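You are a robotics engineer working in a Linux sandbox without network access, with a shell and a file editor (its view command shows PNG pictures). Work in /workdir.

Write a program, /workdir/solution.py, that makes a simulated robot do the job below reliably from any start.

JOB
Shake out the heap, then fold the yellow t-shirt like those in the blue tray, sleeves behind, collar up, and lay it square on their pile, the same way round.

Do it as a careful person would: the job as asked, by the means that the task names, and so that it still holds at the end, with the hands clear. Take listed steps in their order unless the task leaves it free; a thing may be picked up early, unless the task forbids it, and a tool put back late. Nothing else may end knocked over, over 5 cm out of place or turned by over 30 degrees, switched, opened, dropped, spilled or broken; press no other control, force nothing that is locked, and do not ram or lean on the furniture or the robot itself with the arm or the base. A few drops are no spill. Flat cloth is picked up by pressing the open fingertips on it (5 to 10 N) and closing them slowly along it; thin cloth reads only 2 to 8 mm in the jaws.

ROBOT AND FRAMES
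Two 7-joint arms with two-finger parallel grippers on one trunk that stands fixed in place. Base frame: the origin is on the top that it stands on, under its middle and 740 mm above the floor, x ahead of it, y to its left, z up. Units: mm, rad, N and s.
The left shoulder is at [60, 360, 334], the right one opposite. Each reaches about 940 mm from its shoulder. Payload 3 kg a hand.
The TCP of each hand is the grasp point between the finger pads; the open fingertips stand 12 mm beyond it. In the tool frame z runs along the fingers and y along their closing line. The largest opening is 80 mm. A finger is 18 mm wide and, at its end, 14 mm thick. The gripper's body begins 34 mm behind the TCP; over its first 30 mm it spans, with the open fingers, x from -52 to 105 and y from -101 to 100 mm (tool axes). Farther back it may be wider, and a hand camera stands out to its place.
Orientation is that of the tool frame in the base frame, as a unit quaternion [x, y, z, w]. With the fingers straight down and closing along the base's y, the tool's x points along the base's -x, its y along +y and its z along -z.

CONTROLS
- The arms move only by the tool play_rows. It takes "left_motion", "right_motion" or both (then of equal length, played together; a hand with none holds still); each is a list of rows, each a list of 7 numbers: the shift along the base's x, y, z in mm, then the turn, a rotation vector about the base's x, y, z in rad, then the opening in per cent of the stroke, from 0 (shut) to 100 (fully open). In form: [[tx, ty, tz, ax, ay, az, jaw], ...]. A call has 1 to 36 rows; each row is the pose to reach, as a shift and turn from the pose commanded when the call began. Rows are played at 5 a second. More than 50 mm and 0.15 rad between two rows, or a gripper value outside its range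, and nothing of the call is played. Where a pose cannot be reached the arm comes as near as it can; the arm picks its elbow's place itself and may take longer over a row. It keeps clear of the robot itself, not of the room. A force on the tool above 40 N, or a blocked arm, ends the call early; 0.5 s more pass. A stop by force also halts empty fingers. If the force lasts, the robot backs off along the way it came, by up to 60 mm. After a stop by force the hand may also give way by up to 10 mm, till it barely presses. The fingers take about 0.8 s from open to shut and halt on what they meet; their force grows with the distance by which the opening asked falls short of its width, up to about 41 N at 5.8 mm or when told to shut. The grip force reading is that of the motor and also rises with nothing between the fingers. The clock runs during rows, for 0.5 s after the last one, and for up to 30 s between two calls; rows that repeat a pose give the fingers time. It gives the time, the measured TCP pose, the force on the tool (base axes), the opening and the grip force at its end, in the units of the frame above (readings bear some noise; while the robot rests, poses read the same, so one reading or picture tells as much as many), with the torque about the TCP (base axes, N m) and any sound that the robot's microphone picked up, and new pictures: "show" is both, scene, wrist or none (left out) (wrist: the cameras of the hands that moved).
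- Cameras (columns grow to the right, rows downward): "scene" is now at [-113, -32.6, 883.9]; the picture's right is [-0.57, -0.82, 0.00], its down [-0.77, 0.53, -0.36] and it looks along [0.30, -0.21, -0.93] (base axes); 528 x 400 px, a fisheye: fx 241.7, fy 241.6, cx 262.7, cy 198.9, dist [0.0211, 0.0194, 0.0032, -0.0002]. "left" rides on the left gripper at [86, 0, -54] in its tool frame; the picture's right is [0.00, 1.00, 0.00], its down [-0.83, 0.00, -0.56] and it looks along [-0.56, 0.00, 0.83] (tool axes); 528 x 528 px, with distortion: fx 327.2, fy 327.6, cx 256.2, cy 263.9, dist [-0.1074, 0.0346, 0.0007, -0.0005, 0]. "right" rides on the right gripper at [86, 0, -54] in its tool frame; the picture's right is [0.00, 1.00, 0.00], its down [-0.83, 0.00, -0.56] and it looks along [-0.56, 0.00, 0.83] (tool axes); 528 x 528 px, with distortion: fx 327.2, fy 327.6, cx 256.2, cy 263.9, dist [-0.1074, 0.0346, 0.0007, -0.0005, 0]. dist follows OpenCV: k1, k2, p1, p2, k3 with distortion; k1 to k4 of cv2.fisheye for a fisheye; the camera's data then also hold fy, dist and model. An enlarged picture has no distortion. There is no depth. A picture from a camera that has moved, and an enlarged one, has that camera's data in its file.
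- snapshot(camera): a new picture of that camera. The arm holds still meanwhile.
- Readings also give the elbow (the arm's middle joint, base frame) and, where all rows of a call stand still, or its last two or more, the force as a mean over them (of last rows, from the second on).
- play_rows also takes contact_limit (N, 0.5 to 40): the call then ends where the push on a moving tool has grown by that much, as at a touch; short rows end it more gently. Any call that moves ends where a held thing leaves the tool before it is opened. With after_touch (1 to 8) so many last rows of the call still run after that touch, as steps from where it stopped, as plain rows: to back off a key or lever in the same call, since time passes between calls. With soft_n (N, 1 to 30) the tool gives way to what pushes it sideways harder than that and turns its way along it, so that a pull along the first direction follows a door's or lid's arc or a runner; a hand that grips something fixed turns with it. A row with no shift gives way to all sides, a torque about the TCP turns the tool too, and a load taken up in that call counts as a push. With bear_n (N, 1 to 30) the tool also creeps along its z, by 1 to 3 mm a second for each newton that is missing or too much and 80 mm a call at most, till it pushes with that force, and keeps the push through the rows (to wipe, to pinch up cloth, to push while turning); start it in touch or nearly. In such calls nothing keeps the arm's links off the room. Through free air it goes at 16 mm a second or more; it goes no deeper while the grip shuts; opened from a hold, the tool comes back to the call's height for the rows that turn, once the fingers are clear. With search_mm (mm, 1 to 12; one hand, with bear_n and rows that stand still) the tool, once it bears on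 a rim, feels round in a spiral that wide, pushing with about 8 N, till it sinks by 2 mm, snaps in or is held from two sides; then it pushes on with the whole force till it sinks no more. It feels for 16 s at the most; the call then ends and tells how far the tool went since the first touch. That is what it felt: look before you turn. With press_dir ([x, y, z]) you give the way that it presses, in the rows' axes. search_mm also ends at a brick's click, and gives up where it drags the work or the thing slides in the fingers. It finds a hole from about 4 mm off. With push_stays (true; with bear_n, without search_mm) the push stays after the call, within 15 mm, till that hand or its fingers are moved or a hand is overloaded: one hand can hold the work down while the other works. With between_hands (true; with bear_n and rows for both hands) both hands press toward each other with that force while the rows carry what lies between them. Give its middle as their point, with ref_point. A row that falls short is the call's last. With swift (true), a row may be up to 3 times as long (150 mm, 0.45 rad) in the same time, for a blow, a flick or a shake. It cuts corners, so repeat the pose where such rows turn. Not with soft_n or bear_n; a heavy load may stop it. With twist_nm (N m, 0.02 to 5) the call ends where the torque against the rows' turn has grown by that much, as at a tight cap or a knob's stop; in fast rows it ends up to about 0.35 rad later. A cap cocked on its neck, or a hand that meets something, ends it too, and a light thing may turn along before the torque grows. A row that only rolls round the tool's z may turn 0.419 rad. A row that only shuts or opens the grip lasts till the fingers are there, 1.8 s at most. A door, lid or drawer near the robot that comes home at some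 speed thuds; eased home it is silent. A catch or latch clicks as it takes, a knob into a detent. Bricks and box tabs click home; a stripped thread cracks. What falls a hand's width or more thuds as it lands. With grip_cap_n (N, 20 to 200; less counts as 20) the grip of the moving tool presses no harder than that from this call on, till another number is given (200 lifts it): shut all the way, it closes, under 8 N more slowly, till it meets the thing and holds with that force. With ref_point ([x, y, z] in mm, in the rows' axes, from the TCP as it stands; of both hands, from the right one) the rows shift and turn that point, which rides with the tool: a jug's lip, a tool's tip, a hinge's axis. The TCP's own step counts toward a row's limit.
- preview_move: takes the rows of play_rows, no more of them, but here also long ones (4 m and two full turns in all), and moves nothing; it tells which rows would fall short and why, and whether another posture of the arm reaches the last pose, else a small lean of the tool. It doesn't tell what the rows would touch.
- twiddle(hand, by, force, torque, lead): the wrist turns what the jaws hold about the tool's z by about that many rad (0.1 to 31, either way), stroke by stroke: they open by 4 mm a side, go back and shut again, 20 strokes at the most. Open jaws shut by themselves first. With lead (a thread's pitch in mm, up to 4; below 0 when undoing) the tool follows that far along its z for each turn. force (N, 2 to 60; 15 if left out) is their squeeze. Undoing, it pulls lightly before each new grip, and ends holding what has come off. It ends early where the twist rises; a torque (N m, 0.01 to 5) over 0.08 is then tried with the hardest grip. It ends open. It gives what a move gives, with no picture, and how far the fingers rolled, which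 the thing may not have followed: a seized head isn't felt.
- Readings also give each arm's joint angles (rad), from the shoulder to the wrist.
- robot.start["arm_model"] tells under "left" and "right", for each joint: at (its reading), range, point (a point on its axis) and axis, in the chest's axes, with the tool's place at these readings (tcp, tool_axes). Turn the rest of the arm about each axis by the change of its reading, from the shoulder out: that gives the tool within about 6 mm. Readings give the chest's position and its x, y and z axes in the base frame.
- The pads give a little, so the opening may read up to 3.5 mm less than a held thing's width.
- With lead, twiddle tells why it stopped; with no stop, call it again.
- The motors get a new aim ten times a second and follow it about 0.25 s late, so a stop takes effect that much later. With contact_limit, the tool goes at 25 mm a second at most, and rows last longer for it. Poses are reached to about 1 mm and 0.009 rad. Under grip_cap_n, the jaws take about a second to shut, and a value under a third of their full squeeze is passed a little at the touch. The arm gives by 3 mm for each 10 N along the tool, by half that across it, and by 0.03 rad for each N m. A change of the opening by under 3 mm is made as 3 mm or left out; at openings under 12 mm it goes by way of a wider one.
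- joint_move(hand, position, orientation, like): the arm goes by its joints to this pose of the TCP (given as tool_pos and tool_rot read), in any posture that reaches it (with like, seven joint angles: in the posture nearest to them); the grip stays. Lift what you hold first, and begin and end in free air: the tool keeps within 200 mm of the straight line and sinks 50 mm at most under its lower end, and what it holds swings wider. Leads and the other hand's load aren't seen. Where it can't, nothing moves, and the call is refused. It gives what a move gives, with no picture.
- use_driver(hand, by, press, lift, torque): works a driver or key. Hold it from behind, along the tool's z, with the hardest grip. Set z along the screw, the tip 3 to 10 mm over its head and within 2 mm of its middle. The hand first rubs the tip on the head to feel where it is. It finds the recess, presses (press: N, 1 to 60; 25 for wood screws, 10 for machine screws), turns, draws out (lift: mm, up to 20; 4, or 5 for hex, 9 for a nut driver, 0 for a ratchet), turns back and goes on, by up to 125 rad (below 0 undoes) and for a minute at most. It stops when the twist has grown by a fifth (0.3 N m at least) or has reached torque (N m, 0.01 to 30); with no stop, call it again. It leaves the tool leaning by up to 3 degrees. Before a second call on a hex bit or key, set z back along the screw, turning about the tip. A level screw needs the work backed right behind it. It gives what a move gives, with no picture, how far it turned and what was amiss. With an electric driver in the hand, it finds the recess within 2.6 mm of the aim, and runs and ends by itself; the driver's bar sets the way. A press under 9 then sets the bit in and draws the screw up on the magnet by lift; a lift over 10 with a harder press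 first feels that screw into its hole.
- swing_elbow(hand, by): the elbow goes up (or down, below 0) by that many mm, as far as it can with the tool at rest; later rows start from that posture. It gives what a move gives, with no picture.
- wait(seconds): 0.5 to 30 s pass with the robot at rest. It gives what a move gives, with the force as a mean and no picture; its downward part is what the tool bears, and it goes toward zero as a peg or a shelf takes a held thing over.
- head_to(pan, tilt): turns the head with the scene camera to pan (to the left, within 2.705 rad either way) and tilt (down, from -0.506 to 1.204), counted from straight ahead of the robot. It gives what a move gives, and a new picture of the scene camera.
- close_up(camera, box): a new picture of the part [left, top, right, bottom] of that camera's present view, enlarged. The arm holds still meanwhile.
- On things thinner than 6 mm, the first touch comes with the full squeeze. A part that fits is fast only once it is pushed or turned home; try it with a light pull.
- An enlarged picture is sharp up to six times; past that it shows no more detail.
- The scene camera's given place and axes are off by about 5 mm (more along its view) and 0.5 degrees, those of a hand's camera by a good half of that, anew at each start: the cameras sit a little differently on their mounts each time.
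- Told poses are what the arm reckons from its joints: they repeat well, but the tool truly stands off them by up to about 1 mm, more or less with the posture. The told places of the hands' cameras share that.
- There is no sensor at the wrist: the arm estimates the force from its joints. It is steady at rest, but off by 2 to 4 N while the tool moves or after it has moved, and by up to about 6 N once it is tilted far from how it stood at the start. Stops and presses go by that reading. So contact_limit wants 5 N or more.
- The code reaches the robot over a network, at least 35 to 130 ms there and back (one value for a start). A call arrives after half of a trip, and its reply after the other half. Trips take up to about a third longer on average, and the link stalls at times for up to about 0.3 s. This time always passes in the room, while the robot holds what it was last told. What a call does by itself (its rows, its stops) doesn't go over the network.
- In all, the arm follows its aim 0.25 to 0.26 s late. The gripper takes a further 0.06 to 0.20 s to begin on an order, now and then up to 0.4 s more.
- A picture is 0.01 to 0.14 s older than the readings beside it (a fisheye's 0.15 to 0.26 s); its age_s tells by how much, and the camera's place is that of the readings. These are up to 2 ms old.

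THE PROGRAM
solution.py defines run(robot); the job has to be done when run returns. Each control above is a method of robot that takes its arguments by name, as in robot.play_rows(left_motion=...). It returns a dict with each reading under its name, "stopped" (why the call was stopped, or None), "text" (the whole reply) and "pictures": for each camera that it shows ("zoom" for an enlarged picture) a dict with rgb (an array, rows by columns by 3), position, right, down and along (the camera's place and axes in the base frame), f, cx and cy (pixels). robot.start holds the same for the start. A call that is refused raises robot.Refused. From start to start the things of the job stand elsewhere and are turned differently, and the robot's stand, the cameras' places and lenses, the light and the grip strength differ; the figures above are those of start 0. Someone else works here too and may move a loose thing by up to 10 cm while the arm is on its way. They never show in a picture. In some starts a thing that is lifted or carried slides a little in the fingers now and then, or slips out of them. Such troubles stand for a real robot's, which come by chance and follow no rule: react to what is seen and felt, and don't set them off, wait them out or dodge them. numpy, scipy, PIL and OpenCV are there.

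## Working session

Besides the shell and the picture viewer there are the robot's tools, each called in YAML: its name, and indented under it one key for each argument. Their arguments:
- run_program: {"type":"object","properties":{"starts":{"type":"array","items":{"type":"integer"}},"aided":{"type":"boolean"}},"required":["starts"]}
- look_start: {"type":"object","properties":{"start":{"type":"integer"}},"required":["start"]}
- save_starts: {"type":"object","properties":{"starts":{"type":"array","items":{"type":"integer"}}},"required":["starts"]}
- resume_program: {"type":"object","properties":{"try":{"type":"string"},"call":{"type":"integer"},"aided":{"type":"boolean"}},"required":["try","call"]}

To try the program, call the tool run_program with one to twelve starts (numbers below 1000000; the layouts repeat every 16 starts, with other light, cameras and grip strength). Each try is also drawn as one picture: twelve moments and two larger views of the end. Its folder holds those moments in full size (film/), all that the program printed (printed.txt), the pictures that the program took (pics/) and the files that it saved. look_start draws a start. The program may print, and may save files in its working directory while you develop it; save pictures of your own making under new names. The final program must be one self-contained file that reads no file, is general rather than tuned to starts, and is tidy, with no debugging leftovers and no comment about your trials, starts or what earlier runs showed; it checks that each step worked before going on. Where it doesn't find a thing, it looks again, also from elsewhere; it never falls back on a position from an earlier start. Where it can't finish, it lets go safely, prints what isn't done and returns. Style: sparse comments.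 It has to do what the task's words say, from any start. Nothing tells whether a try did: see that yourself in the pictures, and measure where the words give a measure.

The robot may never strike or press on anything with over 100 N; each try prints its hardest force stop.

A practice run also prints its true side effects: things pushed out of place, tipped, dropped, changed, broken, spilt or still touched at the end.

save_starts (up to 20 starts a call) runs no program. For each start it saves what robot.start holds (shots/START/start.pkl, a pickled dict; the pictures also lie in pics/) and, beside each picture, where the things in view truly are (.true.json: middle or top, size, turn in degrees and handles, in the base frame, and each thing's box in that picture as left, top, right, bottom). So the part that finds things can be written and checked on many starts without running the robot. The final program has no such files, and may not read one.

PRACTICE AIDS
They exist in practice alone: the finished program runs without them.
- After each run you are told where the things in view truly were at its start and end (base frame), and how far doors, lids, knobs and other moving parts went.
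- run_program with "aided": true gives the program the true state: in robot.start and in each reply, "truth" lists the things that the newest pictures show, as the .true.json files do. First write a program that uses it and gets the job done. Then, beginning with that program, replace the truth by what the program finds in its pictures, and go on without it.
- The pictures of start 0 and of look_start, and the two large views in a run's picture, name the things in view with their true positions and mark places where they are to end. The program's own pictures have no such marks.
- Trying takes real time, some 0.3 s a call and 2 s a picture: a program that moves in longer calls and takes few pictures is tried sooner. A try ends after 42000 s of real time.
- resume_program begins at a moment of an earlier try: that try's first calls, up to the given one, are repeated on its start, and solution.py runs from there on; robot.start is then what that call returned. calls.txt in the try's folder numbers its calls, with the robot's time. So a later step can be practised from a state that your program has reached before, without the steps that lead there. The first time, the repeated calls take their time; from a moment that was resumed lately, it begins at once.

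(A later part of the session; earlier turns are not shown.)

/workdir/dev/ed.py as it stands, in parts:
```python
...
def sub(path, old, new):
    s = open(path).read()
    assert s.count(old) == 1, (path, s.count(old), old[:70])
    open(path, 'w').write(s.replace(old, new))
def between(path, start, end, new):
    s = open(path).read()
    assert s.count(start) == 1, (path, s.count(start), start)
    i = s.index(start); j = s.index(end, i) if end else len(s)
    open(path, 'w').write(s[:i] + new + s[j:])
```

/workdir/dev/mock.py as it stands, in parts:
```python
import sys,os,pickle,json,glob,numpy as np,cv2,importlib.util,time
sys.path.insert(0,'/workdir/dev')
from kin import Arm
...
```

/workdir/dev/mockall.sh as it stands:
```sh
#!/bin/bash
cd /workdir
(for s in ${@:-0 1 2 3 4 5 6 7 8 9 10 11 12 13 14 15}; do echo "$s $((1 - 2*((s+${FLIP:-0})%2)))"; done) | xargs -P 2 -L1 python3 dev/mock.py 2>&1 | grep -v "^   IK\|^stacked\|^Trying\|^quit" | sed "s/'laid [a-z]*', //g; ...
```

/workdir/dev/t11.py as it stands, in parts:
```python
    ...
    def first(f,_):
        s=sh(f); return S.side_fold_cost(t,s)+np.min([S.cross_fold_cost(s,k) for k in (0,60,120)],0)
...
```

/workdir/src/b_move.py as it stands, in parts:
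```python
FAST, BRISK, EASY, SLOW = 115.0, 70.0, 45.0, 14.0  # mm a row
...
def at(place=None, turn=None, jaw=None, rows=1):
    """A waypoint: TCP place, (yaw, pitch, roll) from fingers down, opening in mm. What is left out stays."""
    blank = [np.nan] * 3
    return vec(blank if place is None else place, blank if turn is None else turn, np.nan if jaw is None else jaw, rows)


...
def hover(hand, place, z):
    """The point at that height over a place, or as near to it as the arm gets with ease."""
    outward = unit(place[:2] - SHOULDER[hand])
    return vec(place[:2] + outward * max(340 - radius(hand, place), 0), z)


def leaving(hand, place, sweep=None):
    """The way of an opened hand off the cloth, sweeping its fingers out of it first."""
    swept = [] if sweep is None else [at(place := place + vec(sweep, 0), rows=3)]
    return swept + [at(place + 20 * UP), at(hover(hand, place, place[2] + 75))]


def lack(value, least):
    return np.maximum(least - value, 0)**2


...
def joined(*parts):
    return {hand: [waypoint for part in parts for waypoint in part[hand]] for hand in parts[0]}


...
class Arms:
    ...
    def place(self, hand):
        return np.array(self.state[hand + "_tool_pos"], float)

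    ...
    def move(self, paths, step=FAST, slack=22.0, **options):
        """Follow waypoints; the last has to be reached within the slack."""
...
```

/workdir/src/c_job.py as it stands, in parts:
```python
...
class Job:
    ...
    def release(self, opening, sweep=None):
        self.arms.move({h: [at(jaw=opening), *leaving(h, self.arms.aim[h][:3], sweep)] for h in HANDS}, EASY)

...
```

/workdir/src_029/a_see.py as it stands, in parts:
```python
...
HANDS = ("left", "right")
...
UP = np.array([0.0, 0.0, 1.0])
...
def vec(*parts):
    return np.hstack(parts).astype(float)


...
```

```bash
cd /workdir; sed -n 520,1060p src/c_job.py
```

```text
        if not cloths:
            raise Setback("the hanging shirt was not seen")
        points = cloths[0].points
        tip = points[np.argmin(points[:, 1])]
        band = points[(np.abs(points[:, 1] - tip[1] - 24) < 5) & (np.abs(points[:, 0] - tip[0]) < 45)]
        spot = view.origin + vec(band[:, 0].mean() if len(band) else tip[0], tip[1] + 24) @ view.axes
        return ray_to(picture, spot), spot

    def catch_tip(self, holder):
        """The free hand takes the lowest tip of the hanging shirt; gives the distance between the grips."""
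        arms, catcher = self.arms, OTHER[holder]
        side, hang = SIDE[catcher], HANG[holder]
        for attempt in range(3):
            if attempt:
                arms.move({catcher: [at(arms.place(catcher) + [0, 150 * side, 0], jaw=80)]})
                self.hang_up(holder)
            first, spot = self.sight_tip(catcher, hang)
            arms.move({catcher: [at((spot[0], hang[1] + 165 * side, spot[2] + 15), (-90 * side, -90, 0))]})
            second, spot = self.sight_tip(catcher, vec(spot[0], hang[1]))
            tip = crossing([first, second])
            tip[:2] = hang[:2] + np.clip(tip[:2] - hang[:2], -90, 90)
            note("tip", tip.round()); peek(self, "hang")  #DEV
            turn = (-90 * side, -102, 0)
            arms.move({catcher: [at(tip + [0, 80 * side, 0], turn), at(tip - [0, 4 * side, 0], rows=3), at(jaw=0)]}, EASY)
            self.check_grip(holder)
            if arms.holds(catcher):
                return np.linalg.norm(arms.place(holder) - arms.place(catcher))
        raise Setback("the lowest tip was not caught")

    def hand_over(self, holder, length):
        catcher = OTHER[holder]
        self.arms.move({catcher: [at((575, 0.4 * length * SIDE[catcher], 520), (-70 * SIDE[catcher], -55, 0))],
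                        holder: [at((575, 0.4 * length * SIDE[holder], 470), (-70 * SIDE[holder], -40, 0))]}, 90.0)
        self.check_grip(catcher)
        self.arms.move({holder: [at(jaw=80)]})
        self.hang_up(catcher)
        return catcher

    def shake_out(self, holder):
        """From corner to corner the shirt hangs open; laid down so, it shows a side or its hem."""
        self.stage, self.shirt_at, self.lays = "loose", None, []
        x, y, _, yaw = self.arms.aim[holder][:4]
        rise = vec(x, y, 250), vec(x, SIDE[holder] * max(SIDE[holder] * y, -120), 500)
        self.hang_up(holder, [at(place, leaning(holder, place, yaw)) for place in rise])
        length = self.catch_tip(holder)
        for _ in range(4):
            holder = self.hand_over(holder, length)
            length = self.catch_tip(holder)
            note("length", round(length))  #DEV
            if length > 412:
                break
        half = length / 2 + 6
        self.hold_out(stretched(half))
        s = SIDE[OTHER[holder]]
        outline = [(half, 0, 1), (-half, 0, 1), (0, -285, 2), (-138 * s, -305, 1), (205 * s, -126, 2), (-70 * s, -340, 0.3)]
        places = rank_places(self.table, outline, half, 340, None, next_grip_cost(self.table, ((-half * s, -10), (-110 * s, -280))))
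        self.shirt_at = self.lay(places, half, 300).world(0, -150)

    def hold_out(self, paths):
        self.arms.move(paths, BRISK)
        self.check_grip(*HANDS)

    def shake(self, along):
        places = {h: self.arms.aim[h][:3] for h in HANDS}
        strokes = ((45, 45), (-40, -15), (45, 45), (-40, -15), (0, 0), (0, 0))
        self.arms.move({h: [at(places[h] + vec(ahead * along, up)) for ahead, up in strokes] for h in HANDS}, 140.0)
        self.check_grip(*HANDS)
        peek(self, "held")  #DEV

    def lay(self, places, half, depth):
        """Shake the hanging shirt and draw it onto the table so that it trails flat behind the hands."""
        choices = []
        for _, frame, side in places:
            ends = {h: frame.world(half * side * SIDE[h], 0) for h in HANDS}
            yaws, paths = back_to_back(ends), {h: [] for h in HANDS}
            for hand, (behind, z) in product(HANDS, ((depth + 20, depth + 90), (depth + 40, depth + 35), (depth - 40, depth - 35), (0, 24))):
                place = vec(ends[hand] - behind * frame.along, z)
                paths[hand].append(at(place, leaning(hand, place, yaws[hand], z < 100, 2 * half)))
            choices.append((paths, frame))
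        paths, frame = self.arms.pick(choices, 2 * DETOUR) or choices[0]
        self.arms.move({h: paths[h][:1] for h in HANDS}, BRISK)
        self.shake(frame.along)
        self.arms.move({h: paths[h][1:] for h in HANDS}, EASY)
        self.check_grip(*HANDS)
        self.release(44)
        self.free_fingers()
        return frame

    def edge_grips(self, blob, part, points):
        """Ways to pinch two points of one edge and hold them out, as (paths, part, pinch, lift); the second keeps low longer."""
        outward = -left_of(unit(points[1] - points[0]))
        if part != "shoulders":
            points = [blob.edge_from(blob.spot_near(corner, 16), outward) for corner in points]
        edges = share_out(*points)
        yaws = back_to_back(edges)
        outward = direction(yaws["left"] + 90) * np.sign(direction(yaws["left"] + 90) @ outward)
        pinch = Pinch(self.table, edges, outward, yaws, thickness=4 if blob.area > OPEN_AREA else 8)

        def lift(grips, share):
            half = np.linalg.norm(grips["left"] - grips["right"]) / 2
            start = Frame((grips["left"] + grips["right"]) / 2 - 60 * outward, yaws["left"] + 90)
            frames = [start] + [start.towards(Frame(HOLD[:2], 0), share)] * (share > 0)
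            places = {h: [vec(frame.world(-half * SIDE[h], 0), 230) for frame in frames] for h in HANDS}
            low = {h: [at(p, leaning(h, p, f.angle - 90 * SIDE[h])) for p, f in zip(places[h], frames)] for h in HANDS}
            return joined(low, stretched(half + 3))

        return [(pinch.then(lift(pinch.grips, share)), part, pinch, partial(lift, share=share)) for share in (0, 0.6)]

    def spread(self, half, held_at):
        """Lay the shirt face down where it can be folded; held_at is the place of the grips along the shirt."""
        chest = HOLD[2] - TIP - abs(MOTIF_AT - held_at)
        picture = self.arms.enlarged(self.scene, vec(HOLD[:2], chest), 200)
        view = View.upright(picture, HOLD, (0, 1), 80, chest - 80, chest + 80)
        facing = np.sum(view.red | view.navy) * view.res**2 > 300
        note("face", int(np.sum(view.red | view.navy) * 4)); _save("face", picture["rgb"][:, :, ::-1])  #DEV
        places, depth = folding_places(self.table, half, held_at, -1 if facing else 1, self.docks())
        self.shirt_at = self.lay(places, half, depth).world(0, SHIRT_LENGTH / 2 - depth)

    def lay_by(self, part, pinch, lift):
        """Held by its shoulders or hem the shirt trails flat; held by a side, it comes to show one of them."""
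        self.shirt_at = None
        self.hold_out(lift(self.pinch(pinch)))
        half = self.arms.aim["left"][1]
        if part != "side":
            return self.spread(half, -70 if part == "shoulders" else 28 - SHIRT_LENGTH)
        outline = [(s * (half + u), v, weight) for s in (1, -1) for u, v, weight in ((20, 20, 2), (60, -150, 1), (30, -310, 2), (0, -420, 0.3))]
        ends = next_grip_cost(self.table, *(((s * half, -10), (s * half, -290)) for s in (1, -1)))
        self.shirt_at = self.lay(rank_places(self.table, outline, half, 440, None, ends), half, 410).world(0, -200)

    def open_up(self, blob):
        """Take the step that brings a loose shirt nearer to lying flat; once it does, begin to fold it."""
        edges = straight_edges(blob) if blob.area > 42000 else []
        fit = ShirtFit.whole(blob, edges) if blob.area > OPEN_AREA else None
        yoke = ShirtFit.yoke(blob)
        note("shirt area", int(blob.area), blob.shows_motif, fit and "match %.2f short %.0f sleeves %.0f" % (fit.match, fit.shortfalls.max(), fit.sleeves), "yoke %.2f/%.2f" % (yoke.match, yoke.yoke_match), ["%.1f/%d" % (c, np.linalg.norm(a - b)) for c, a, b in edges[:2]]); draw("state", blob, fit)  #DEV
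        last = self.lays[-1] if self.lays else None
        if fit and last in ("hem", "shoulders") and not blob.shows_motif and self.misses < 2:
            ease = min(self.relays, 4)
            flat = fit.shortfalls.max() < 13 + 2 * ease and fit.sleeves > 180 - 4 * ease
            clear = self.table.from_tray(fit.frame.world(*np.hsplit(SHIRT[SHIRT_WEIGHTS > 0], 2))).min() > 3
            slack = NEARLY * min(self.relays, 3) / 3
            if flat and clear and self.arms.pick(self.side_folds(fit, -1), slack) and self.fold_side(fit, 1, slack):
                return
            self.relays += 1
        grips = [(2 + cost, "hem", a, b) if cost < (4.5 if fit else 2.0) else (4 + cost, "side", a, b) for cost, a, b in edges]
        if yoke.match > 0.6 and yoke.yoke_match > 0.7:
            grips.append((0, "shoulders", yoke.edge_near(145, -45), yoke.edge_near(-145, -45)))
        grips = [(cost + self.awkwardness(a, b) + (part == last) * (4 if part == "side" else 12), part, a, b) for cost, part, a, b in grips]
        grips = sorted((g for g in grips if g[0] < 22), key=lambda g: g[0])[max(self.misses - 1, 0):]
        note("grips", ["%s %.1f" % (g[1], g[0]) for g in grips[:4]])  #DEV
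        stuck = blob.area < 1.05 * OPEN_AREA and (last == "hem" or len(self.lays) > 2)
        if stuck or len(self.lays) > 7:
            grips = [g for g in grips if g[1] == "shoulders" != last and len(self.lays) < 9]
        choice = self.get_set([choice for _, part, *ends in grips[:4] for choice in self.edge_grips(blob, part, ends)])
        if not choice:
            self.shirt_at = None
            return self.shake_out(self.take_up(blob, self.misses + len(self.lays)))
        _, part, pinch, lift = choice
        draw("edge", blob, None, pinch.grips.values())  #DEV
        self.lay_by(part, pinch, lift)
        self.lays.append(part)
        note("laid", part)  #DEV

    def awkwardness(self, a, b):
        points = np.array([a, b])
        crowding = np.maximum(70 - self.table.from_tray(points), 0) / 20 + np.maximum(-self.table.room(points), 0) / 10
        return two_hand_cost([(a, b, 0)]) / 2500 + crowding.sum()

    # Folding

    def folds(self, points, outward, creases, heights, slides, **grip):
        """Ways to fold two edge points over creases that lie that far along outward, ending at those heights.

        The cloth may first be drawn outward by one of the slides, which come with their costs.
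        """
        points, apart = np.array(points), left_of(outward) @ (points[0] - points[1])
        mirrored = points - 2 * (points @ outward - creases)[:, None] * outward

        def arcs(grips, share, yaws, slide):
            paths = {hand: [] for hand in HANDS}
            for hand, k in zip(HANDS, share):
                arm = max(grips[hand] @ outward - creases[k], 15)
                hinge = grips[hand] - (grips[hand] @ outward - creases[k] - slide) * outward
                top = max(0.65 * arm, 26) + TIP + 4
                arc = [(0.75 * arm, 0.7 * top + 5), (0, top), (-0.75 * arm, max(0.7 * top + 5, heights[k] + 3)), (-arm, heights[k])]
                for along, z in [(arm - 3, 45)] * (slide > 0) + arc:
                    place = vec(hinge + along * outward, z)
                    paths[hand].append(at(place, leaning(hand, place, yaws[hand], along > 0 or z < 50, abs(apart)), rows=2))
            return paths

        def effort(choice):
            share, slide = choice
            return slides[slide] + sum(pair_cost(*p[share]) for p in (points, mirrored + slide * outward))

        choices = []
        for share, slide in sorted(product(([0, 1], [1, 0]), slides), key=effort)[:6]:
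            yaws = back_to_back({"left": (share[1] - share[0]) * apart * left_of(outward), "right": np.zeros(2)})
            pinch = Pinch(self.table, dict(zip(HANDS, points[share])), outward, yaws, **grip)
            arc = partial(arcs, share=share, yaws=yaws, slide=slide)
            paths = pinch.then(arc(pinch.grips))
            away = {hand: leaving(hand, path[-1][:3], -25 * outward) for hand, path in paths.items()}
            choices.append((joined(paths, away), pinch, arc, slide))
        note("effort", int(min(map(effort, product(([0, 1], [1, 0]), slides)))), "slide", choices[0][3])  #DEV
        return choices

    def turn_over(self, fold, outward, stage):
        _, pinch, arc, _ = fold
        grips = self.pinch(pinch)
        self.stage = stage
        self.arms.move(arc(grips), EASY)
        self.check_grip(*HANDS)
        self.release(40, -25 * outward)

    def side_folds(self, fit, side):
        frame, blob = fit.frame, fit.blob
        outward = side * frame.across
        points = [blob.edge_from(blob.spot_near(frame.world(side * u, v), 17), outward) for u, v in ((420, -85), (260, -520))]
        draw("side", blob, fit, points) if side < 0 else 0  #DEV
        crease = frame.origin @ outward + self.pile_size[0] / 2
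        return self.folds(points, outward, [crease - 4, crease], [23 if side > 0 else 28, 22], {0: 0})

    def fold_side(self, fit, side, slack):
        """Fold one side with its sleeve over the back, if the hands reach."""
        fold = self.get_set(self.side_folds(fit, side), slack)
        if fold:
            self.frame, self.shirt_at = fit.frame, fit.frame.world(0, -SHIRT_LENGTH / 2)
            self.turn_over(fold, side * fit.frame.across, "half" if side > 0 else "strip")
        return bool(fold)

    def fold_second_side(self, blob):
        fit = ShirtFit(blob, [self.frame])
        u = fit.outline[:, 0]
        v = fit.outline[:, 1]  #DEV
        folded = u[(blob.normals @ fit.frame.across > 0.7) & (u > 0)] - self.pile_size[0] / 2
        intact = fit.shortfalls[SHIRT[:, 0] < 60].max()
        note("half", folded.min().round(), np.median(folded).round(), folded.max().round(), "intact", intact.round(), "v", v.min().round(), v.max().round(), fit.frame.origin.round() - self.frame.origin.round(), round(wrap(fit.frame.angle - self.frame.angle)))  #DEV
        if not len(folded) or np.median(folded) < -24 or folded.max() > 22 or intact > 28:
            draw("badhalf", blob, fit)  #DEV
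            return False
        return self.fold_side(fit, -1, NEARLY)

    def neat(self, blob, size, wanted, slack):
        """Whether folded cloth is square and has the wanted size; each new beginning makes the test milder."""
        ease = min(self.refolds, 3)
        return np.all(np.abs(size - wanted) < np.add(slack, 2 * ease)) and blob.area > (0.82 - 0.01 * ease) * size.prod()

    def fold_across(self, strip):
        """Fold the collar end over onto the hem end."""
        width, length = self.pile_size
        frame, size = strip.box(self.frame.angle)
        points = [strip.edge_from(frame.world(s * (width / 2 - 24), 0), frame.along) for s in (-1, 1)]
        note("strip", size.round(), round(strip.area / size.prod(), 2)); profile(strip, self.frame); draw("strip", strip, marks=points)  #DEV
< truncated lines 253-272 >
... grip in pinch.grips.items()}
            pull = {h: [at(vec(pinch.grips[h], 30)), at(end, leaning(h, end, back_to_back(edges)[h], True, pinch.apart))] for h, end in ends.items()}
            if min(self.table.room(end[:2]) for end in ends.values()) > 25:
                choices.append((pinch.then(pull), pull))
        choice = self.get_set(choices, NEARLY)
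        if choice:
            self.pinch(pinch)
            self.arms.move(choice[1], 30.0)
            self.release(40, -25 * frame.along)
        return bool(choice)

    # Stacking

    def stack(self, blob):
        """Lay the folded shirt on the pile, or first make one of the moves that bring both within reach of both hands."""
        if not blob.shows_motif:
            return False
        parcel, size = blob.box(blob.motif_heading())
        self.porthole = parcel.local(blob.porthole())
        note("parcel", size.round(), round(blob.area / size.prod(), 2), self.porthole.round(), "at", parcel.origin.round(), round(wrap(parcel.angle)), len(blob.motif) * 4); draw("parcel", blob)  #DEV
        if not self.neat(blob, size, self.pile_size + [3, 5], (20, 22)) or abs(self.porthole[0]) > 18:
            return False
        self.hull_area = blob.hull() and blob.hull().area  #DEV
        docks = self.docks()
        costs = docks.costs_for(parcel[None])[:, 0]
        moves = [(costs[~docks.moved].min() - SLIDING * self.shifts**2, "lay", self.tray)]
        moves += [(costs[k], "slide", docks.frames[k]) for k in unlike_best(docks.frames, costs + 1e9 * ~docks.moved, 3)]
        moves += [(cost, "park", park) for cost, park in parking_places(self.table, docks, parcel)]
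        moves = sorted(((cost + 3000 * sum(alike(place, f, 45) for f in self.failed), move, place) for cost, move, place in moves),
                       key=lambda move: move[0])
        note("plans", [(int(c), m, *f.origin.astype(int).tolist(), int(wrap(f.angle))) for c, m, f in moves[:4]])  #DEV
        for _, move, place in (m for m in moves if m[0] < moves[0][0] + 12000):
            on_pile = self.tray.carried(Frame(self.pile.world(-self.porthole[0] / 2, -5), self.pile.angle), place)
            goal, level = (place, 0) if move == "park" else (on_pile, self.pile_top + 5)
            choice = (self.arms.pick if move == "slide" else self.get_set)(self.carries(blob, parcel, size, goal, level), 15.0 * self.misses)
            if not choice:
                continue
            note("move", move, place.origin.round(), round(wrap(place.angle)))  #DEV
            self.shifts += 1
            self.failed.append(place)
            if move == "slide":
                self.slide_tray(place)
            else:
                self.carry(choice, parcel, goal, level)
                self.shirt_at = goal.origin
            self.failed.pop()
            return True
        raise Setback("the folded shirt cannot be brought to the pile")

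    def docks(self):
        return Docks(self.table, self.tray, self.tray_size)

    def carries(self, blob, parcel, size, goal, level):
        """Ways to lift the folded shirt by the corners of its fold and to lay it down, collar end first, at that height."""
        depth = size[1] - BITE + 3
        passes = min(self.table.from_tray(parcel.towards(goal, share).world(0, 50 * share)) for share in np.linspace(0, 1, 9))
        high = depth + 30 + (self.pile_top + 20) * bool(level or passes < 130)
        u, v = parcel.local(blob.outline).T
        fold = u[v < 40 - size[1] / 2]
        middle, half = (fold.min() + fold.max()) / 2, max(np.ptp(fold) / 2 - CORNER, 70) - 4 * self.misses

        def way(grips, yaws, turn):
            end = Frame(goal.origin, parcel.angle + turn)
            marks = [(parcel, 0.08 * depth, 0.4 * depth), (parcel, 0.25 * depth, depth + 20)]
            for share in np.linspace(0, 1, 2 + int(abs(turn) / 20)):
                behind = 0.25 * depth + share * (0.75 * depth + 15)
                marks.append((Frame(parcel.towards(end, share).origin, parcel.angle + share * turn), behind, high))
            marks += [(end, depth - 15, level + depth + 5), (end, 0.45 * depth, level + 0.62 * depth + TIP), (end, 0, level + 40)]
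            paths = {hand: [] for hand in HANDS}
            for hand, (frame, behind, z) in product(HANDS, marks):
                place = vec(frame.world(*parcel.local(grips[hand]) + [0, behind]), z)
                paths[hand].append(at(place, leaning(hand, place, yaws[hand] + frame.angle - parcel.angle, z < level + 100, 2 * half)))
            return paths

        choices = []
        for side in sorted((1, -1), key=lambda s: corner_cost(parcel, s, TAKING) + corner_cost(goal, s, LAYING)):
            corners = {h: blob.spot_near(parcel.world(middle + side * SIDE[h] * half, 45 - size[1] / 2), 10) for h in HANDS}
            edges = {h: blob.edge_from(corner, -parcel.along) for h, corner in corners.items()}
            before, after = (wrap(f.angle + 90 + 90 * side) for f in (parcel, goal))
            yaws = {h: before - 90 * SIDE[h] for h in HANDS}
            pinch = Pinch(self.table, edges, -parcel.along, yaws, BITE, 3, 18, 12)
            if max(abs(before), abs(after)) < 115:
                carry = partial(way, yaws=yaws, turn=after - before)
                choices.append((pinch.then(carry(pinch.grips)), pinch, carry))
        return choices

    def carry(self, choice, parcel, goal, level):
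        arms, (_, pinch, way) = self.arms, choice
        paths = way(self.pinch(pinch))
        if min(map(arms.gap, HANDS)) < 4.5 - 0.5 * self.misses:
            self.release(BITE + 10, -BITE / 2 * parcel.along)
            raise Setback("the hands did not get all layers of the folded shirt")
        for part, step, slack in ((slice(2), 35.0, DETOUR), (slice(2, -3), EASY, DETOUR), (slice(-3, None), 30.0, 15)):
            arms.move({h: paths[h][part] for h in HANDS}, step, slack)
            self.check_grip(*HANDS)
            peek(self, "carry", point=(arms.place("left") + arms.place("right")) * [.5, .5, 0.3], half=200) if step > 35 or step < 35 else 0  #DEV
        if level:
            self.stage, self.stackings = "stacked", self.stackings + 1
        ends = {h: paths[h][-1][:3] - vec((BITE / 2 - 2) * goal.along, 0) for h in HANDS}
        arms.move({h: [at(end, jaw=BITE + 10, rows=5), at(), at(end + 35 * UP, rows=2)] for h, end in ends.items()}, EASY)
        if level:
            self.pat({h: end + vec(4 * goal.along, 0) for h, end in ends.items()})
        arms.move({h: [at(end + 40 * UP, rows=2), at(hover(h, end, level + 140))] for h, end in ends.items()}, EASY)

    def pat(self, spots):
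        """Press out the kinks that the fingers left in the fold."""
        with suppress(Setback):
            self.arms.move({h: [at(spot + 35 * UP, jaw=10, rows=3), at(spot, rows=3)] for h, spot in spots.items()}, EASY)
            self.arms.move({h: [at(spot - 14 * UP, rows=3), at(rows=3)] for h, spot in spots.items()}, SLOW, contact_limit=9)
        note("pat", [(self.arms.place(h)[2], self.arms.state[h + "_ft_force"][2]) for h in HANDS])  #DEV

    def slide_tray(self, goal):
        """Take the tray by its rim and slide it to another place, or as far towards it as one grip allows."""
        arms, choices = self.arms, []
        grips = sorted(rim_grips(self.tray, self.tray_size, goal), key=lambda option: option[0])
        for count, (_, hand, way) in [*product((9, 7), grips[:3]), *product((5, 3), grips[:5])]:
            path = [at(vec(f.origin, drop_to_tips((0, 30, 0), 0) + 5), (f.angle, 30, 0)) for f in way[:count]]
            down = [at(path[0][:3] + 130 * UP, path[0][3:6], 20), at(path[0][:3] + 20 * UP)]
            choices.append(({hand: down + path, OTHER[hand]: [self.waiting(OTHER[hand])]}, hand))
        choice = self.get_set(choices)
        if choice is None:
            raise Setback("the tray's rim is out of reach")
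        paths, hand = choice
        note("slide tray", hand, paths[hand][2][:4].round(), paths[hand][-1][:4].round(), _S["pile"])  #DEV
        arms.move({hand: paths[hand][1:2]}, BRISK)
        arms.move({hand: paths[hand][2:3]}, SLOW, contact_limit=12)
        arms.move({hand: [at(jaw=0), at()]}, EASY)
        note("rim", arms.gap(hand))  #DEV
        if not arms.holds(hand):
            raise Setback("the tray's rim was missed")
        grip, self.slid = Frame(arms.aim[hand][:2], arms.aim[hand][3]), True
        try:
            arms.move({hand: paths[hand][3:]}, 25.0)
        finally:
            self.place_tray(grip.carried(self.tray, Frame(arms.aim[hand][:2], arms.aim[hand][3])))
        note("rim", arms.gap(hand)); peek(self, "tray", point=vec(goal.origin, 20), half=250)  #DEV
        arms.move({hand: [at(jaw=16), at(), at(paths[hand][-1][:3] + 40 * UP, rows=2), at(paths[hand][-1][:3] + 130 * UP)]}, EASY)

    def bring_tray(self, goal):
        """Slide the tray to a place, and see that it stands there."""
        for attempt in range(6):
            self.follow_tray()
            note("tray off", goal.local(self.tray.origin).round(), round(wrap(self.tray.angle - goal.angle), 1), _S["pile"])  #DEV
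            if alike(self.tray, goal, 14 + 4 * min(attempt + 2 * self.misses, 5)):
                return
            self.slide_tray(goal)
        raise Setback("the tray could not be slid to its place")

    def make_room(self):
        """Have the tray stand where it leaves room for the open shirt; tells whether it had to be moved."""
        goal = self.aside[-1] if self.aside else self.home
        if alike(self.tray, goal, 40):
            return False
        for stage in self.aside[:-1] if alike(self.tray, self.home, 40) else ():
            self.slide_tray(stage)
        self.bring_tray(goal)
        if self.aside:
            self.table.open_annex(self.top_view())
            note("annex", self.table.annex); keep("scene", self.scene)  #DEV
        return True

    def lies_square(self):
        """Whether the pile has grown by a shirt that lies within its edges, the same way round."""
        blob = self.follow_tray()
        height = self.motif_height(blob) if blob.shows_motif else self.pile_top
        note("final height", height, truth_final()); draw("final", blob, marks=[self.pile.world(u * 94, v * 114) for u in (1, -1) for v in (1, -1)])  #DEV
        if height is None and self.misses < 2:
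            raise Setback("the pile could not be measured")
        if height is not None and not 8 < height - self.pile_top < 60:
            return False
        outline = self.pile.local(blob.view.lifted(blob.outline, self.pile_top + 25))
        beyond = np.array([-outline.min(0), outline.max(0)]) - self.pile_size / 2
        off = self.pile.local(blob.view.lifted(blob.porthole(), self.pile_top + 35)) - self.porthole * [0.5, 1] - [0, 6]
        skew = wrap(blob.motif_heading() - self.pile.angle)
        note("FINAL beyond", beyond.round().tolist(), "off", off.round(), "skew", round(skew), "hull", blob.hull() and blob.hull().area, self.hull_area)  #DEV
        edges = np.all(np.abs(beyond) < 18 + 2 * self.stackings) and np.all(np.abs(beyond.sum(0) - 3) < 25)
        return edges and np.all(np.abs(off) < 22) and abs(skew) < 11

    def check_stack(self):
        if not alike(self.tray, self.home, 14):
            self.bring_tray(self.home)
        square = self.lies_square()
        self.shirt_at = self.spot_shirt(self.overview())
        peek(self, "final", point=vec(self.pile.origin, 40), half=170); note("square", square); square or final_hook(self)  #DEV
        if self.shirt_at is not None:
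            self.stage, self.lays = "loose", ["fold"]
        else:
            self.stage = "done" if square else "askew"

    def take_off(self):
        """Take a shirt that lies askew off the pile, to begin again."""
        self.make_room()
        self.shake_out(self.press_up(vec(self.pile.origin, self.pile_top + 70), 62))

    # The whole job

    def let_go(self):
        """Put down whatever is held, on the free top, and lift the hands clear."""
        arms = self.arms
        holding = [h for h in HANDS if arms.holds(h) and arms.place(h)[2] > 150]
        try:
            if holding:
                holder, other = holding[0], OTHER[holding[0]]
                arms.move({other: [at(jaw=80)]})
                arms.move({other: [self.waiting(other)]})
                spot = self.table.roomiest(holder)
                arms.move({holder: [at(vec(spot, 560), (-60 * SIDE[holder], -20, 0)), at(vec(spot, 110), (-60 * SIDE[holder], 0, 0))]}, BRISK)
        except Setback as why:
            print("Could not put the shirt down:", why)
        for step in (lambda h: at(arms.place(h) + 4 * UP, jaw=50), lambda h: at(vec(arms.place(h)[:2], max(arms.place(h)[2], 120)))):
            for hand in HANDS:
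                with suppress(Setback):
                    arms.move({hand: [step(hand)]}, EASY)
        with suppress(Setback):
            self.stand_by()
        self.shirt_at = None

    def advance(self):
        """Look at the shirt and take the next step; one that is not as the last step should have left it is opened up again."""
        if self.table is None:
            self.survey()
        if self.stage == "stacked":
            return self.check_stack()
        if self.stage == "askew":
            return self.take_off()
        if self.stage != "parcel":
            self.make_room()
        elif (pile := self.follow_tray()).shows_motif:
            self.note_pile(pile)
        blob = self.see_shirt(*{"parcel": (450, 12), "strip": (620, 6)}.get(self.stage, ()))
        step = {"half": self.fold_second_side, "strip": self.fold_across, "parcel": self.stack}.get(self.stage)
        if step and not (self.misses < 3 and step(blob)):
            note("REJECTED", self.stage); rejected_hook(self)  #DEV
            self.stage, self.lays, self.refolds, step = "loose", ["fold"], self.refolds + 1, None
        if not step and not self.make_room():
            self.open_up(blob)

    def time_left(self):
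        return TIME_LIMIT - self.arms.state["clock"]

    def give_up(self):
        problem = "does not lie square" if self.stage in ("askew", "stacked") else "is not folded"
        print(f"Not done: the shirt {problem} on the pile.")
        try:
            if self.home and not alike(self.tray, self.home, 14):
                self.bring_tray(self.home)
        except Setback as why:
            print("Not done: the tray is not back in its place;", why)
        self.let_go()


def run(robot):
    job = Job(robot)
    while job.stage != "done" and job.misses < 8 and job.time_left() > (400 if job.stage == "askew" else 0):
        try:
            job.advance()
            job.misses = 0
        except (Setback, ValueError) as why:
            print("Trying again:", why)
            isinstance(why, ValueError) and note(traceback.format_exc())  #DEV
            note("SETBACK", why); setback_hook(job)  #DEV
            job.misses += 1
            job.let_go()
    if job.stage != "done":
        job.give_up()
```

```bash
cd /workdir; cat > /tmp/e4.py <<'EOF'
import sys; sys.path.insert(0,'/workdir/dev')
from ed import *
between(B, 'def leaving(', 'def lack(', '''def leaving(places, sweep=None):
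    """The way of both opened hands off the cloth, sweeping their fingers out of it first."""
    start = np.zeros(3) if sweep is None else vec(sweep, 0)
    outward = sum(hover(hand, place + start, place[2]) - place - start for hand, place in places.items())
    steps = [(start, 3)] * (sweep is not None) + [(start + 20 * UP, 1), (start + outward + 75 * UP, 1)]
    return {hand: [at(place + step, rows=rows) for step, rows in steps] for hand, place in places.items()}


''')
sub(C, '''        self.arms.move({h: [at(jaw=opening), *leaving(h, self.arms.aim[h][:3], sweep)] for h in HANDS}, EASY)''',
'''        self.arms.move(joined({h: [at(jaw=opening)] for h in HANDS}, leaving({h: self.arms.aim[h][:3] for h in HANDS}, sweep)), EASY)''')
sub(C, '''            away = {hand: leaving(hand, path[-1][:3], -25 * outward) for hand, path in paths.items()}''',
'''            away = leaving({hand: path[-1][:3] for hand, path in paths.items()}, -25 * outward)''')
EOF
cat dev/ed.py; python3 /tmp/e4.py; sed -n 75,92p src/b_move.py; dev/build.sh; dev/mockall.sh 2>&1 | tail -30 | cut -c1-200
```

```text
import os; os.chdir('/workdir')
A, B, C, D = 'src/a_see.py', 'src/b_move.py', 'src/c_job.py', 'src/d_dev.py'
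def sub(path, old, new):
    s = open(path).read()
    assert s.count(old) == 1, (path, s.count(old), old[:70])
    open(path, 'w').write(s.replace(old, new))
def between(path, start, end, new):
    s = open(path).read()
    assert s.count(start) == 1, (path, s.count(start), start)
    i = s.index(start); j = s.index(end, i) if end else len(s)
    open(path, 'w').write(s[:i] + new + s[j:])


def hover(hand, place, z):
    """The point at that height over a place, or as near to it as the arm gets with ease."""
    outward = unit(place[:2] - SHOULDER[hand])
    return vec(place[:2] + outward * max(340 - radius(hand, place), 0), z)


def leaving(places, sweep=None):
    """The way of both opened hands off the cloth, sweeping their fingers out of it first."""
    start = np.zeros(3) if sweep is None else vec(sweep, 0)
    outward = sum(hover(hand, place + start, place[2]) - place - start for hand, place in places.items())
    steps = [(start, 3)] * (sweep is not None) + [(start + 20 * UP, 1), (start + outward + 75 * UP, 1)]
    return {hand: [at(place + step, rows=rows) for step, rows in steps] for hand, place in places.items()}


def lack(value, least):
    return np.maximum(least - value, 0)**2
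1896 solution.py
== 1 -1 t=242 [set NONE of 0 least inf slack 00, park [440 50] -95, slide [ 500 -220] 17, lay [ 500 -219] 17, END]
== 0 1 t=268 [set NONE of 0 least inf slack 00, park [500 170] -20, slide [ 440 -130] 92, lay [ 439 -129] 92, END]
== 2 1 t=208 [set NONE of 0 least inf slack 00, slide [590 260] 152, lay [590 260] 152, END]
== 3 -1 t=245 [set NONE of 0 least inf slack 00, park [380 110] -110, slide [ 440 -160] 31, lay [ 439 -160] 31, END]
== 5 -1 t=201 [set NONE of 0 least inf slack 00, slide [560 320] 152, lay [560 320] 152, END]
== 4 1 t=232 [set NONE of 0 least inf slack 00, park [440 110] 15, slide [ 440 -160] 29, lay [ 440 -160] 29, END]
== 7 -1 t=205 [set NONE of 0 least inf slack 00, slide [560 260] 166, lay [561 261] 166, END]
== 6 1 t=209 [set NONE of 0 least inf slack 00, slide [650 260] 137, lay [650 260] 137, END]
== 9 -1 t=195 [set NONE of 0 least inf slack 00, slide [650 260] 137, lay [650 260] 137, END]
== 8 1 t=226 [set NONE of 0 least inf slack 00, park [560 110] 135, slide [ 410 -100] 124, lay [ 412 -100] 124, END]
== 10 1 t=238 [set NONE of 0 least inf slack 00, park [440 50] 90, slide [620 290] 138, lay [620 291] 138, END]
== 11 -1 t=242 [set NONE of 0 least inf slack 00, park [380 110] -110, slide [ 440 -160] 31, lay [ 440 -160] 31, END]
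== 12 1 t=230 [set NONE of 0 least inf slack 00, park [560 80] 135, slide [ 380 -100] 122, lay [ 382 -100] 122, END]
== 13 -1 t=193 [set NONE of 0 least inf slack 00, slide [590 290] 149, lay [590 291] 149, END]
== 14 1 t=239 [set NONE of 0 least inf slack 00, park [440 50] 90, slide [620 290] 138, lay [620 291] 138, END]
== 15 -1 t=267 [set NONE of 0 least inf slack 00, park [590 110] 125, slide [ 440 -100] 117, lay [ 439 -100] 117, END]
```

```bash
cd /workdir; rm -rf src_030; cp -r src src_030; cat > src/e_var.py <<'EOF'
LIMITS = dict(setbacks=6, rejects=3, clock=800, real=13500, finals=1)
VARIANTS = {}
EOF
dev/build.sh; cat src/d_dev.py
```

```text
1896 solution.py


# ---- development harness ----
import os, time, traceback, pickle
_LOG = open("log.txt", "w"); _T0 = time.time(); _S = {"n": 0, "truth": None, "clock": 0, "calls": 0, "setbacks": 0}
class _Quit(Exception): pass
def note(*a): print("[%d %.0fs]" % (_S["calls"], _S["clock"]), *a, file=_LOG, flush=True)
def _brief(t): return " ".join("%s=%s" % (k[:4], str(np.array(t[k]).astype(int).tolist()).replace(" ", "")) for k in ("centre", "corners", "own_corners", "neck", "top_z") if k in t)
def _save(tag, im):
    _S["n"] += 1; cv2.imwrite("d%02d_%s.png" % (_S["n"], tag), im)
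def draw(tag, blob, fit=None, marks=(), upright=False):
    if blob is None: return
    v = blob.view
    if not upright:
        c = (blob.outline.min(0) + blob.outline.max(0)) / 2; h = max(np.ptp(blob.outline, axis=0).max() / 2 + 30, 170)
        v = View.level(v.picture, c, (h, h), v.origin[2], h / 200)
    o = np.clip(v.rgb, 0, 255).astype(np.uint8)[:, :, ::-1].copy(); o[~v.seen] //= 2
    px = lambda q: tuple(((q - v.low) / v.res).astype(int).tolist())
    for q in blob.outline[::3]: cv2.circle(o, px(q), 0, (255, 255, 255), -1)
    if fit is not None:
        for q, m in zip(fit.frame.world(SHIRT[:, :1], SHIRT[:, 1:]), 1.0 * (fit.shortfalls < 13)): cv2.circle(o, px(q), 1, (0, int(255 * m), int(255 * (1 - m))), -1)
    for q in marks: cv2.circle(o, px(q), 3, (255, 0, 255), -1)
    _save(tag, np.ascontiguousarray(o[::-1] if upright else np.rot90(o)[:, ::-1]))
    t = _S["truth"] or {}
    note("draw", _S["n"], tag, _brief(t))
def peek(job, tag, camera=None, point=None, half=300):
    a = job.arms
    if camera: _save(tag, a.picture(camera)["rgb"][:, :, ::-1]); return
    if point is None:
        hs = [h for h in HANDS if a.aim[h][6] == 0] or HANDS
        point = np.mean([a.place(h) for h in hs], 0); point[2] = max(point[2] - 120, 0)
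    _save(tag, a.enlarged(job.scene, point, half)["rgb"][:, :, ::-1])
    t = _S["truth"] or {}
    note("peek", _S["n"], tag, _brief(t), _S.get("pile"))
def profile(blob, frame):
    q = frame.local(blob.outline)
    note("profile", [(int(b[:, 0].min()), int(b[:, 0].max())) for b in (q[np.abs(q[:, 1] - v) < 12] for v in (-40, -100, -170, -240, -310, -390)) if len(b)], "v", int(q[:, 1].min()), int(q[:, 1].max()))
def keep(tag, picture):
    p = dict(picture); p["rgb"] = cv2.imencode(".jpg", np.asarray(p["rgb"]), [1, 93])[1]
    pickle.dump(p, open("k%03d_%s.pkl" % (_S["calls"], tag), "wb"))
def _top():
    p = [q for q in _S.get("pile") or [] if q[2] > 28]
    return Frame(p[0][:2], p[0][3] + 90) if p else None
def truth_pile(frame):
    t = _top(); return t and ("err", t.local(frame.origin).round(), round(wrap(frame.angle - t.angle), 1))
def truth_final():
    t, s = _top(), _S["truth"]
    return t and s and ("TRUE centre %s corners %s neck %s top %s piles %s" % (t.local(np.array(s["centre"][:2])).round(), t.local(np.array(s["corners"])[:, :2]).astype(int).tolist(), t.local(np.array(s["neck"][:2])).round(), s["top_z"], _S["pile"]))
def rejected_hook(job):
    _S["rejects"] = _S.get("rejects", 0) + 1
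    if _S["rejects"] > LIMITS["rejects"]: raise _Quit()
def final_hook(job):
    _S["finals"] = _S.get("finals", 0) + 1
    if _S["finals"] > LIMITS.get("finals", 9): raise _Quit()
def setback_hook(job):
    _S["setbacks"] += 1
    if job.scene is not None: peek(job, "setback", half=400)
    if _S["setbacks"] > LIMITS["setbacks"]: raise _Quit()
def _elbow(h, r):
    e = (np.array(r[h + "_elbow"][:2]) - SHOULDER[h]) * [1, SIDE[h]]
    return "(%d,%d)" % ((e[1] - e[0]) / 2**.5, e[1])
class _Proxy:
    def __init__(s, robot): s.r = robot; s.start = robot.start; s.Refused = robot.Refused; s.see(robot.start)
    def see(s, r):
        for t in r.get("truth") or []:
            if t["name"] == "yellow t-shirt": _S["truth"] = t
        _S["pile"] = [(*map(int, t["centre"]), int(t["yaw"])) for t in r.get("truth") or [] if "yaw" in t and t["name"] != "yellow t-shirt"] or _S.get("pile")
        _S["clock"] = r.get("clock", _S["clock"])
    def __getattr__(s, name):
        def f(**k):
            if _S["clock"] > LIMITS["clock"] or time.time() - _T0 > LIMITS["real"]: raise _Quit()
            try: r = getattr(s.r, name)(**k)
            except s.Refused as e: note("REFUSED", name, e); raise
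            _S["calls"] += 1; s.see(r)
            extra = [l for l in r.get("text", "").split("\n") if l and not l.startswith(("left_", "right_", "clock", "chest", "head pan", "left joints", "right joints", "pictures", "truth", "stops so far", "taken", "stopped in")) and "times; it has" not in l]
            extra = [l for l in extra if not l.startswith(("played", "every row")) and "hardest press" not in l]
            if extra or r.get("stopped"): note("  TEXT", name, r.get("stopped"), " | ".join(extra)[:400])
            if name in ("play_rows", "joint_move", "swing_elbow"):
                note("  mv %.0f" % (time.time() - _T0), *["%s %s F%s g%.1f q%s e%s" % (h[0], np.round(r[h + "_tool_pos"]).astype(int).tolist(), np.round(r[h + "_ft_force"]).astype(int).tolist(), r[h + "_finger_gap"], np.round(r[h + "_joint angles"], 1).tolist(), _elbow(h, r)) for h in HANDS if h + "_motion" in k or k.get("hand") == h])
            return r
        return f
_run = run
def run(robot):
    try: start = int(os.getcwd().split("start")[-1].split("_")[0])
    except ValueError: start = -1
    number = int(os.path.basename(os.getcwd())[:3]) if os.path.basename(os.getcwd())[:3].isdigit() else 0
    v = VARIANTS.get("run%d" % number, VARIANTS.get(start, {})); P.update(v); note("start", start, v, time.strftime("%H:%M:%S"))
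    try: globals().get("dev_main", _run)(_Proxy(robot)); note("END")
    except _Quit: note("QUIT"); print("quit")
    except Exception: note(traceback.format_exc()); print("EXC")
```

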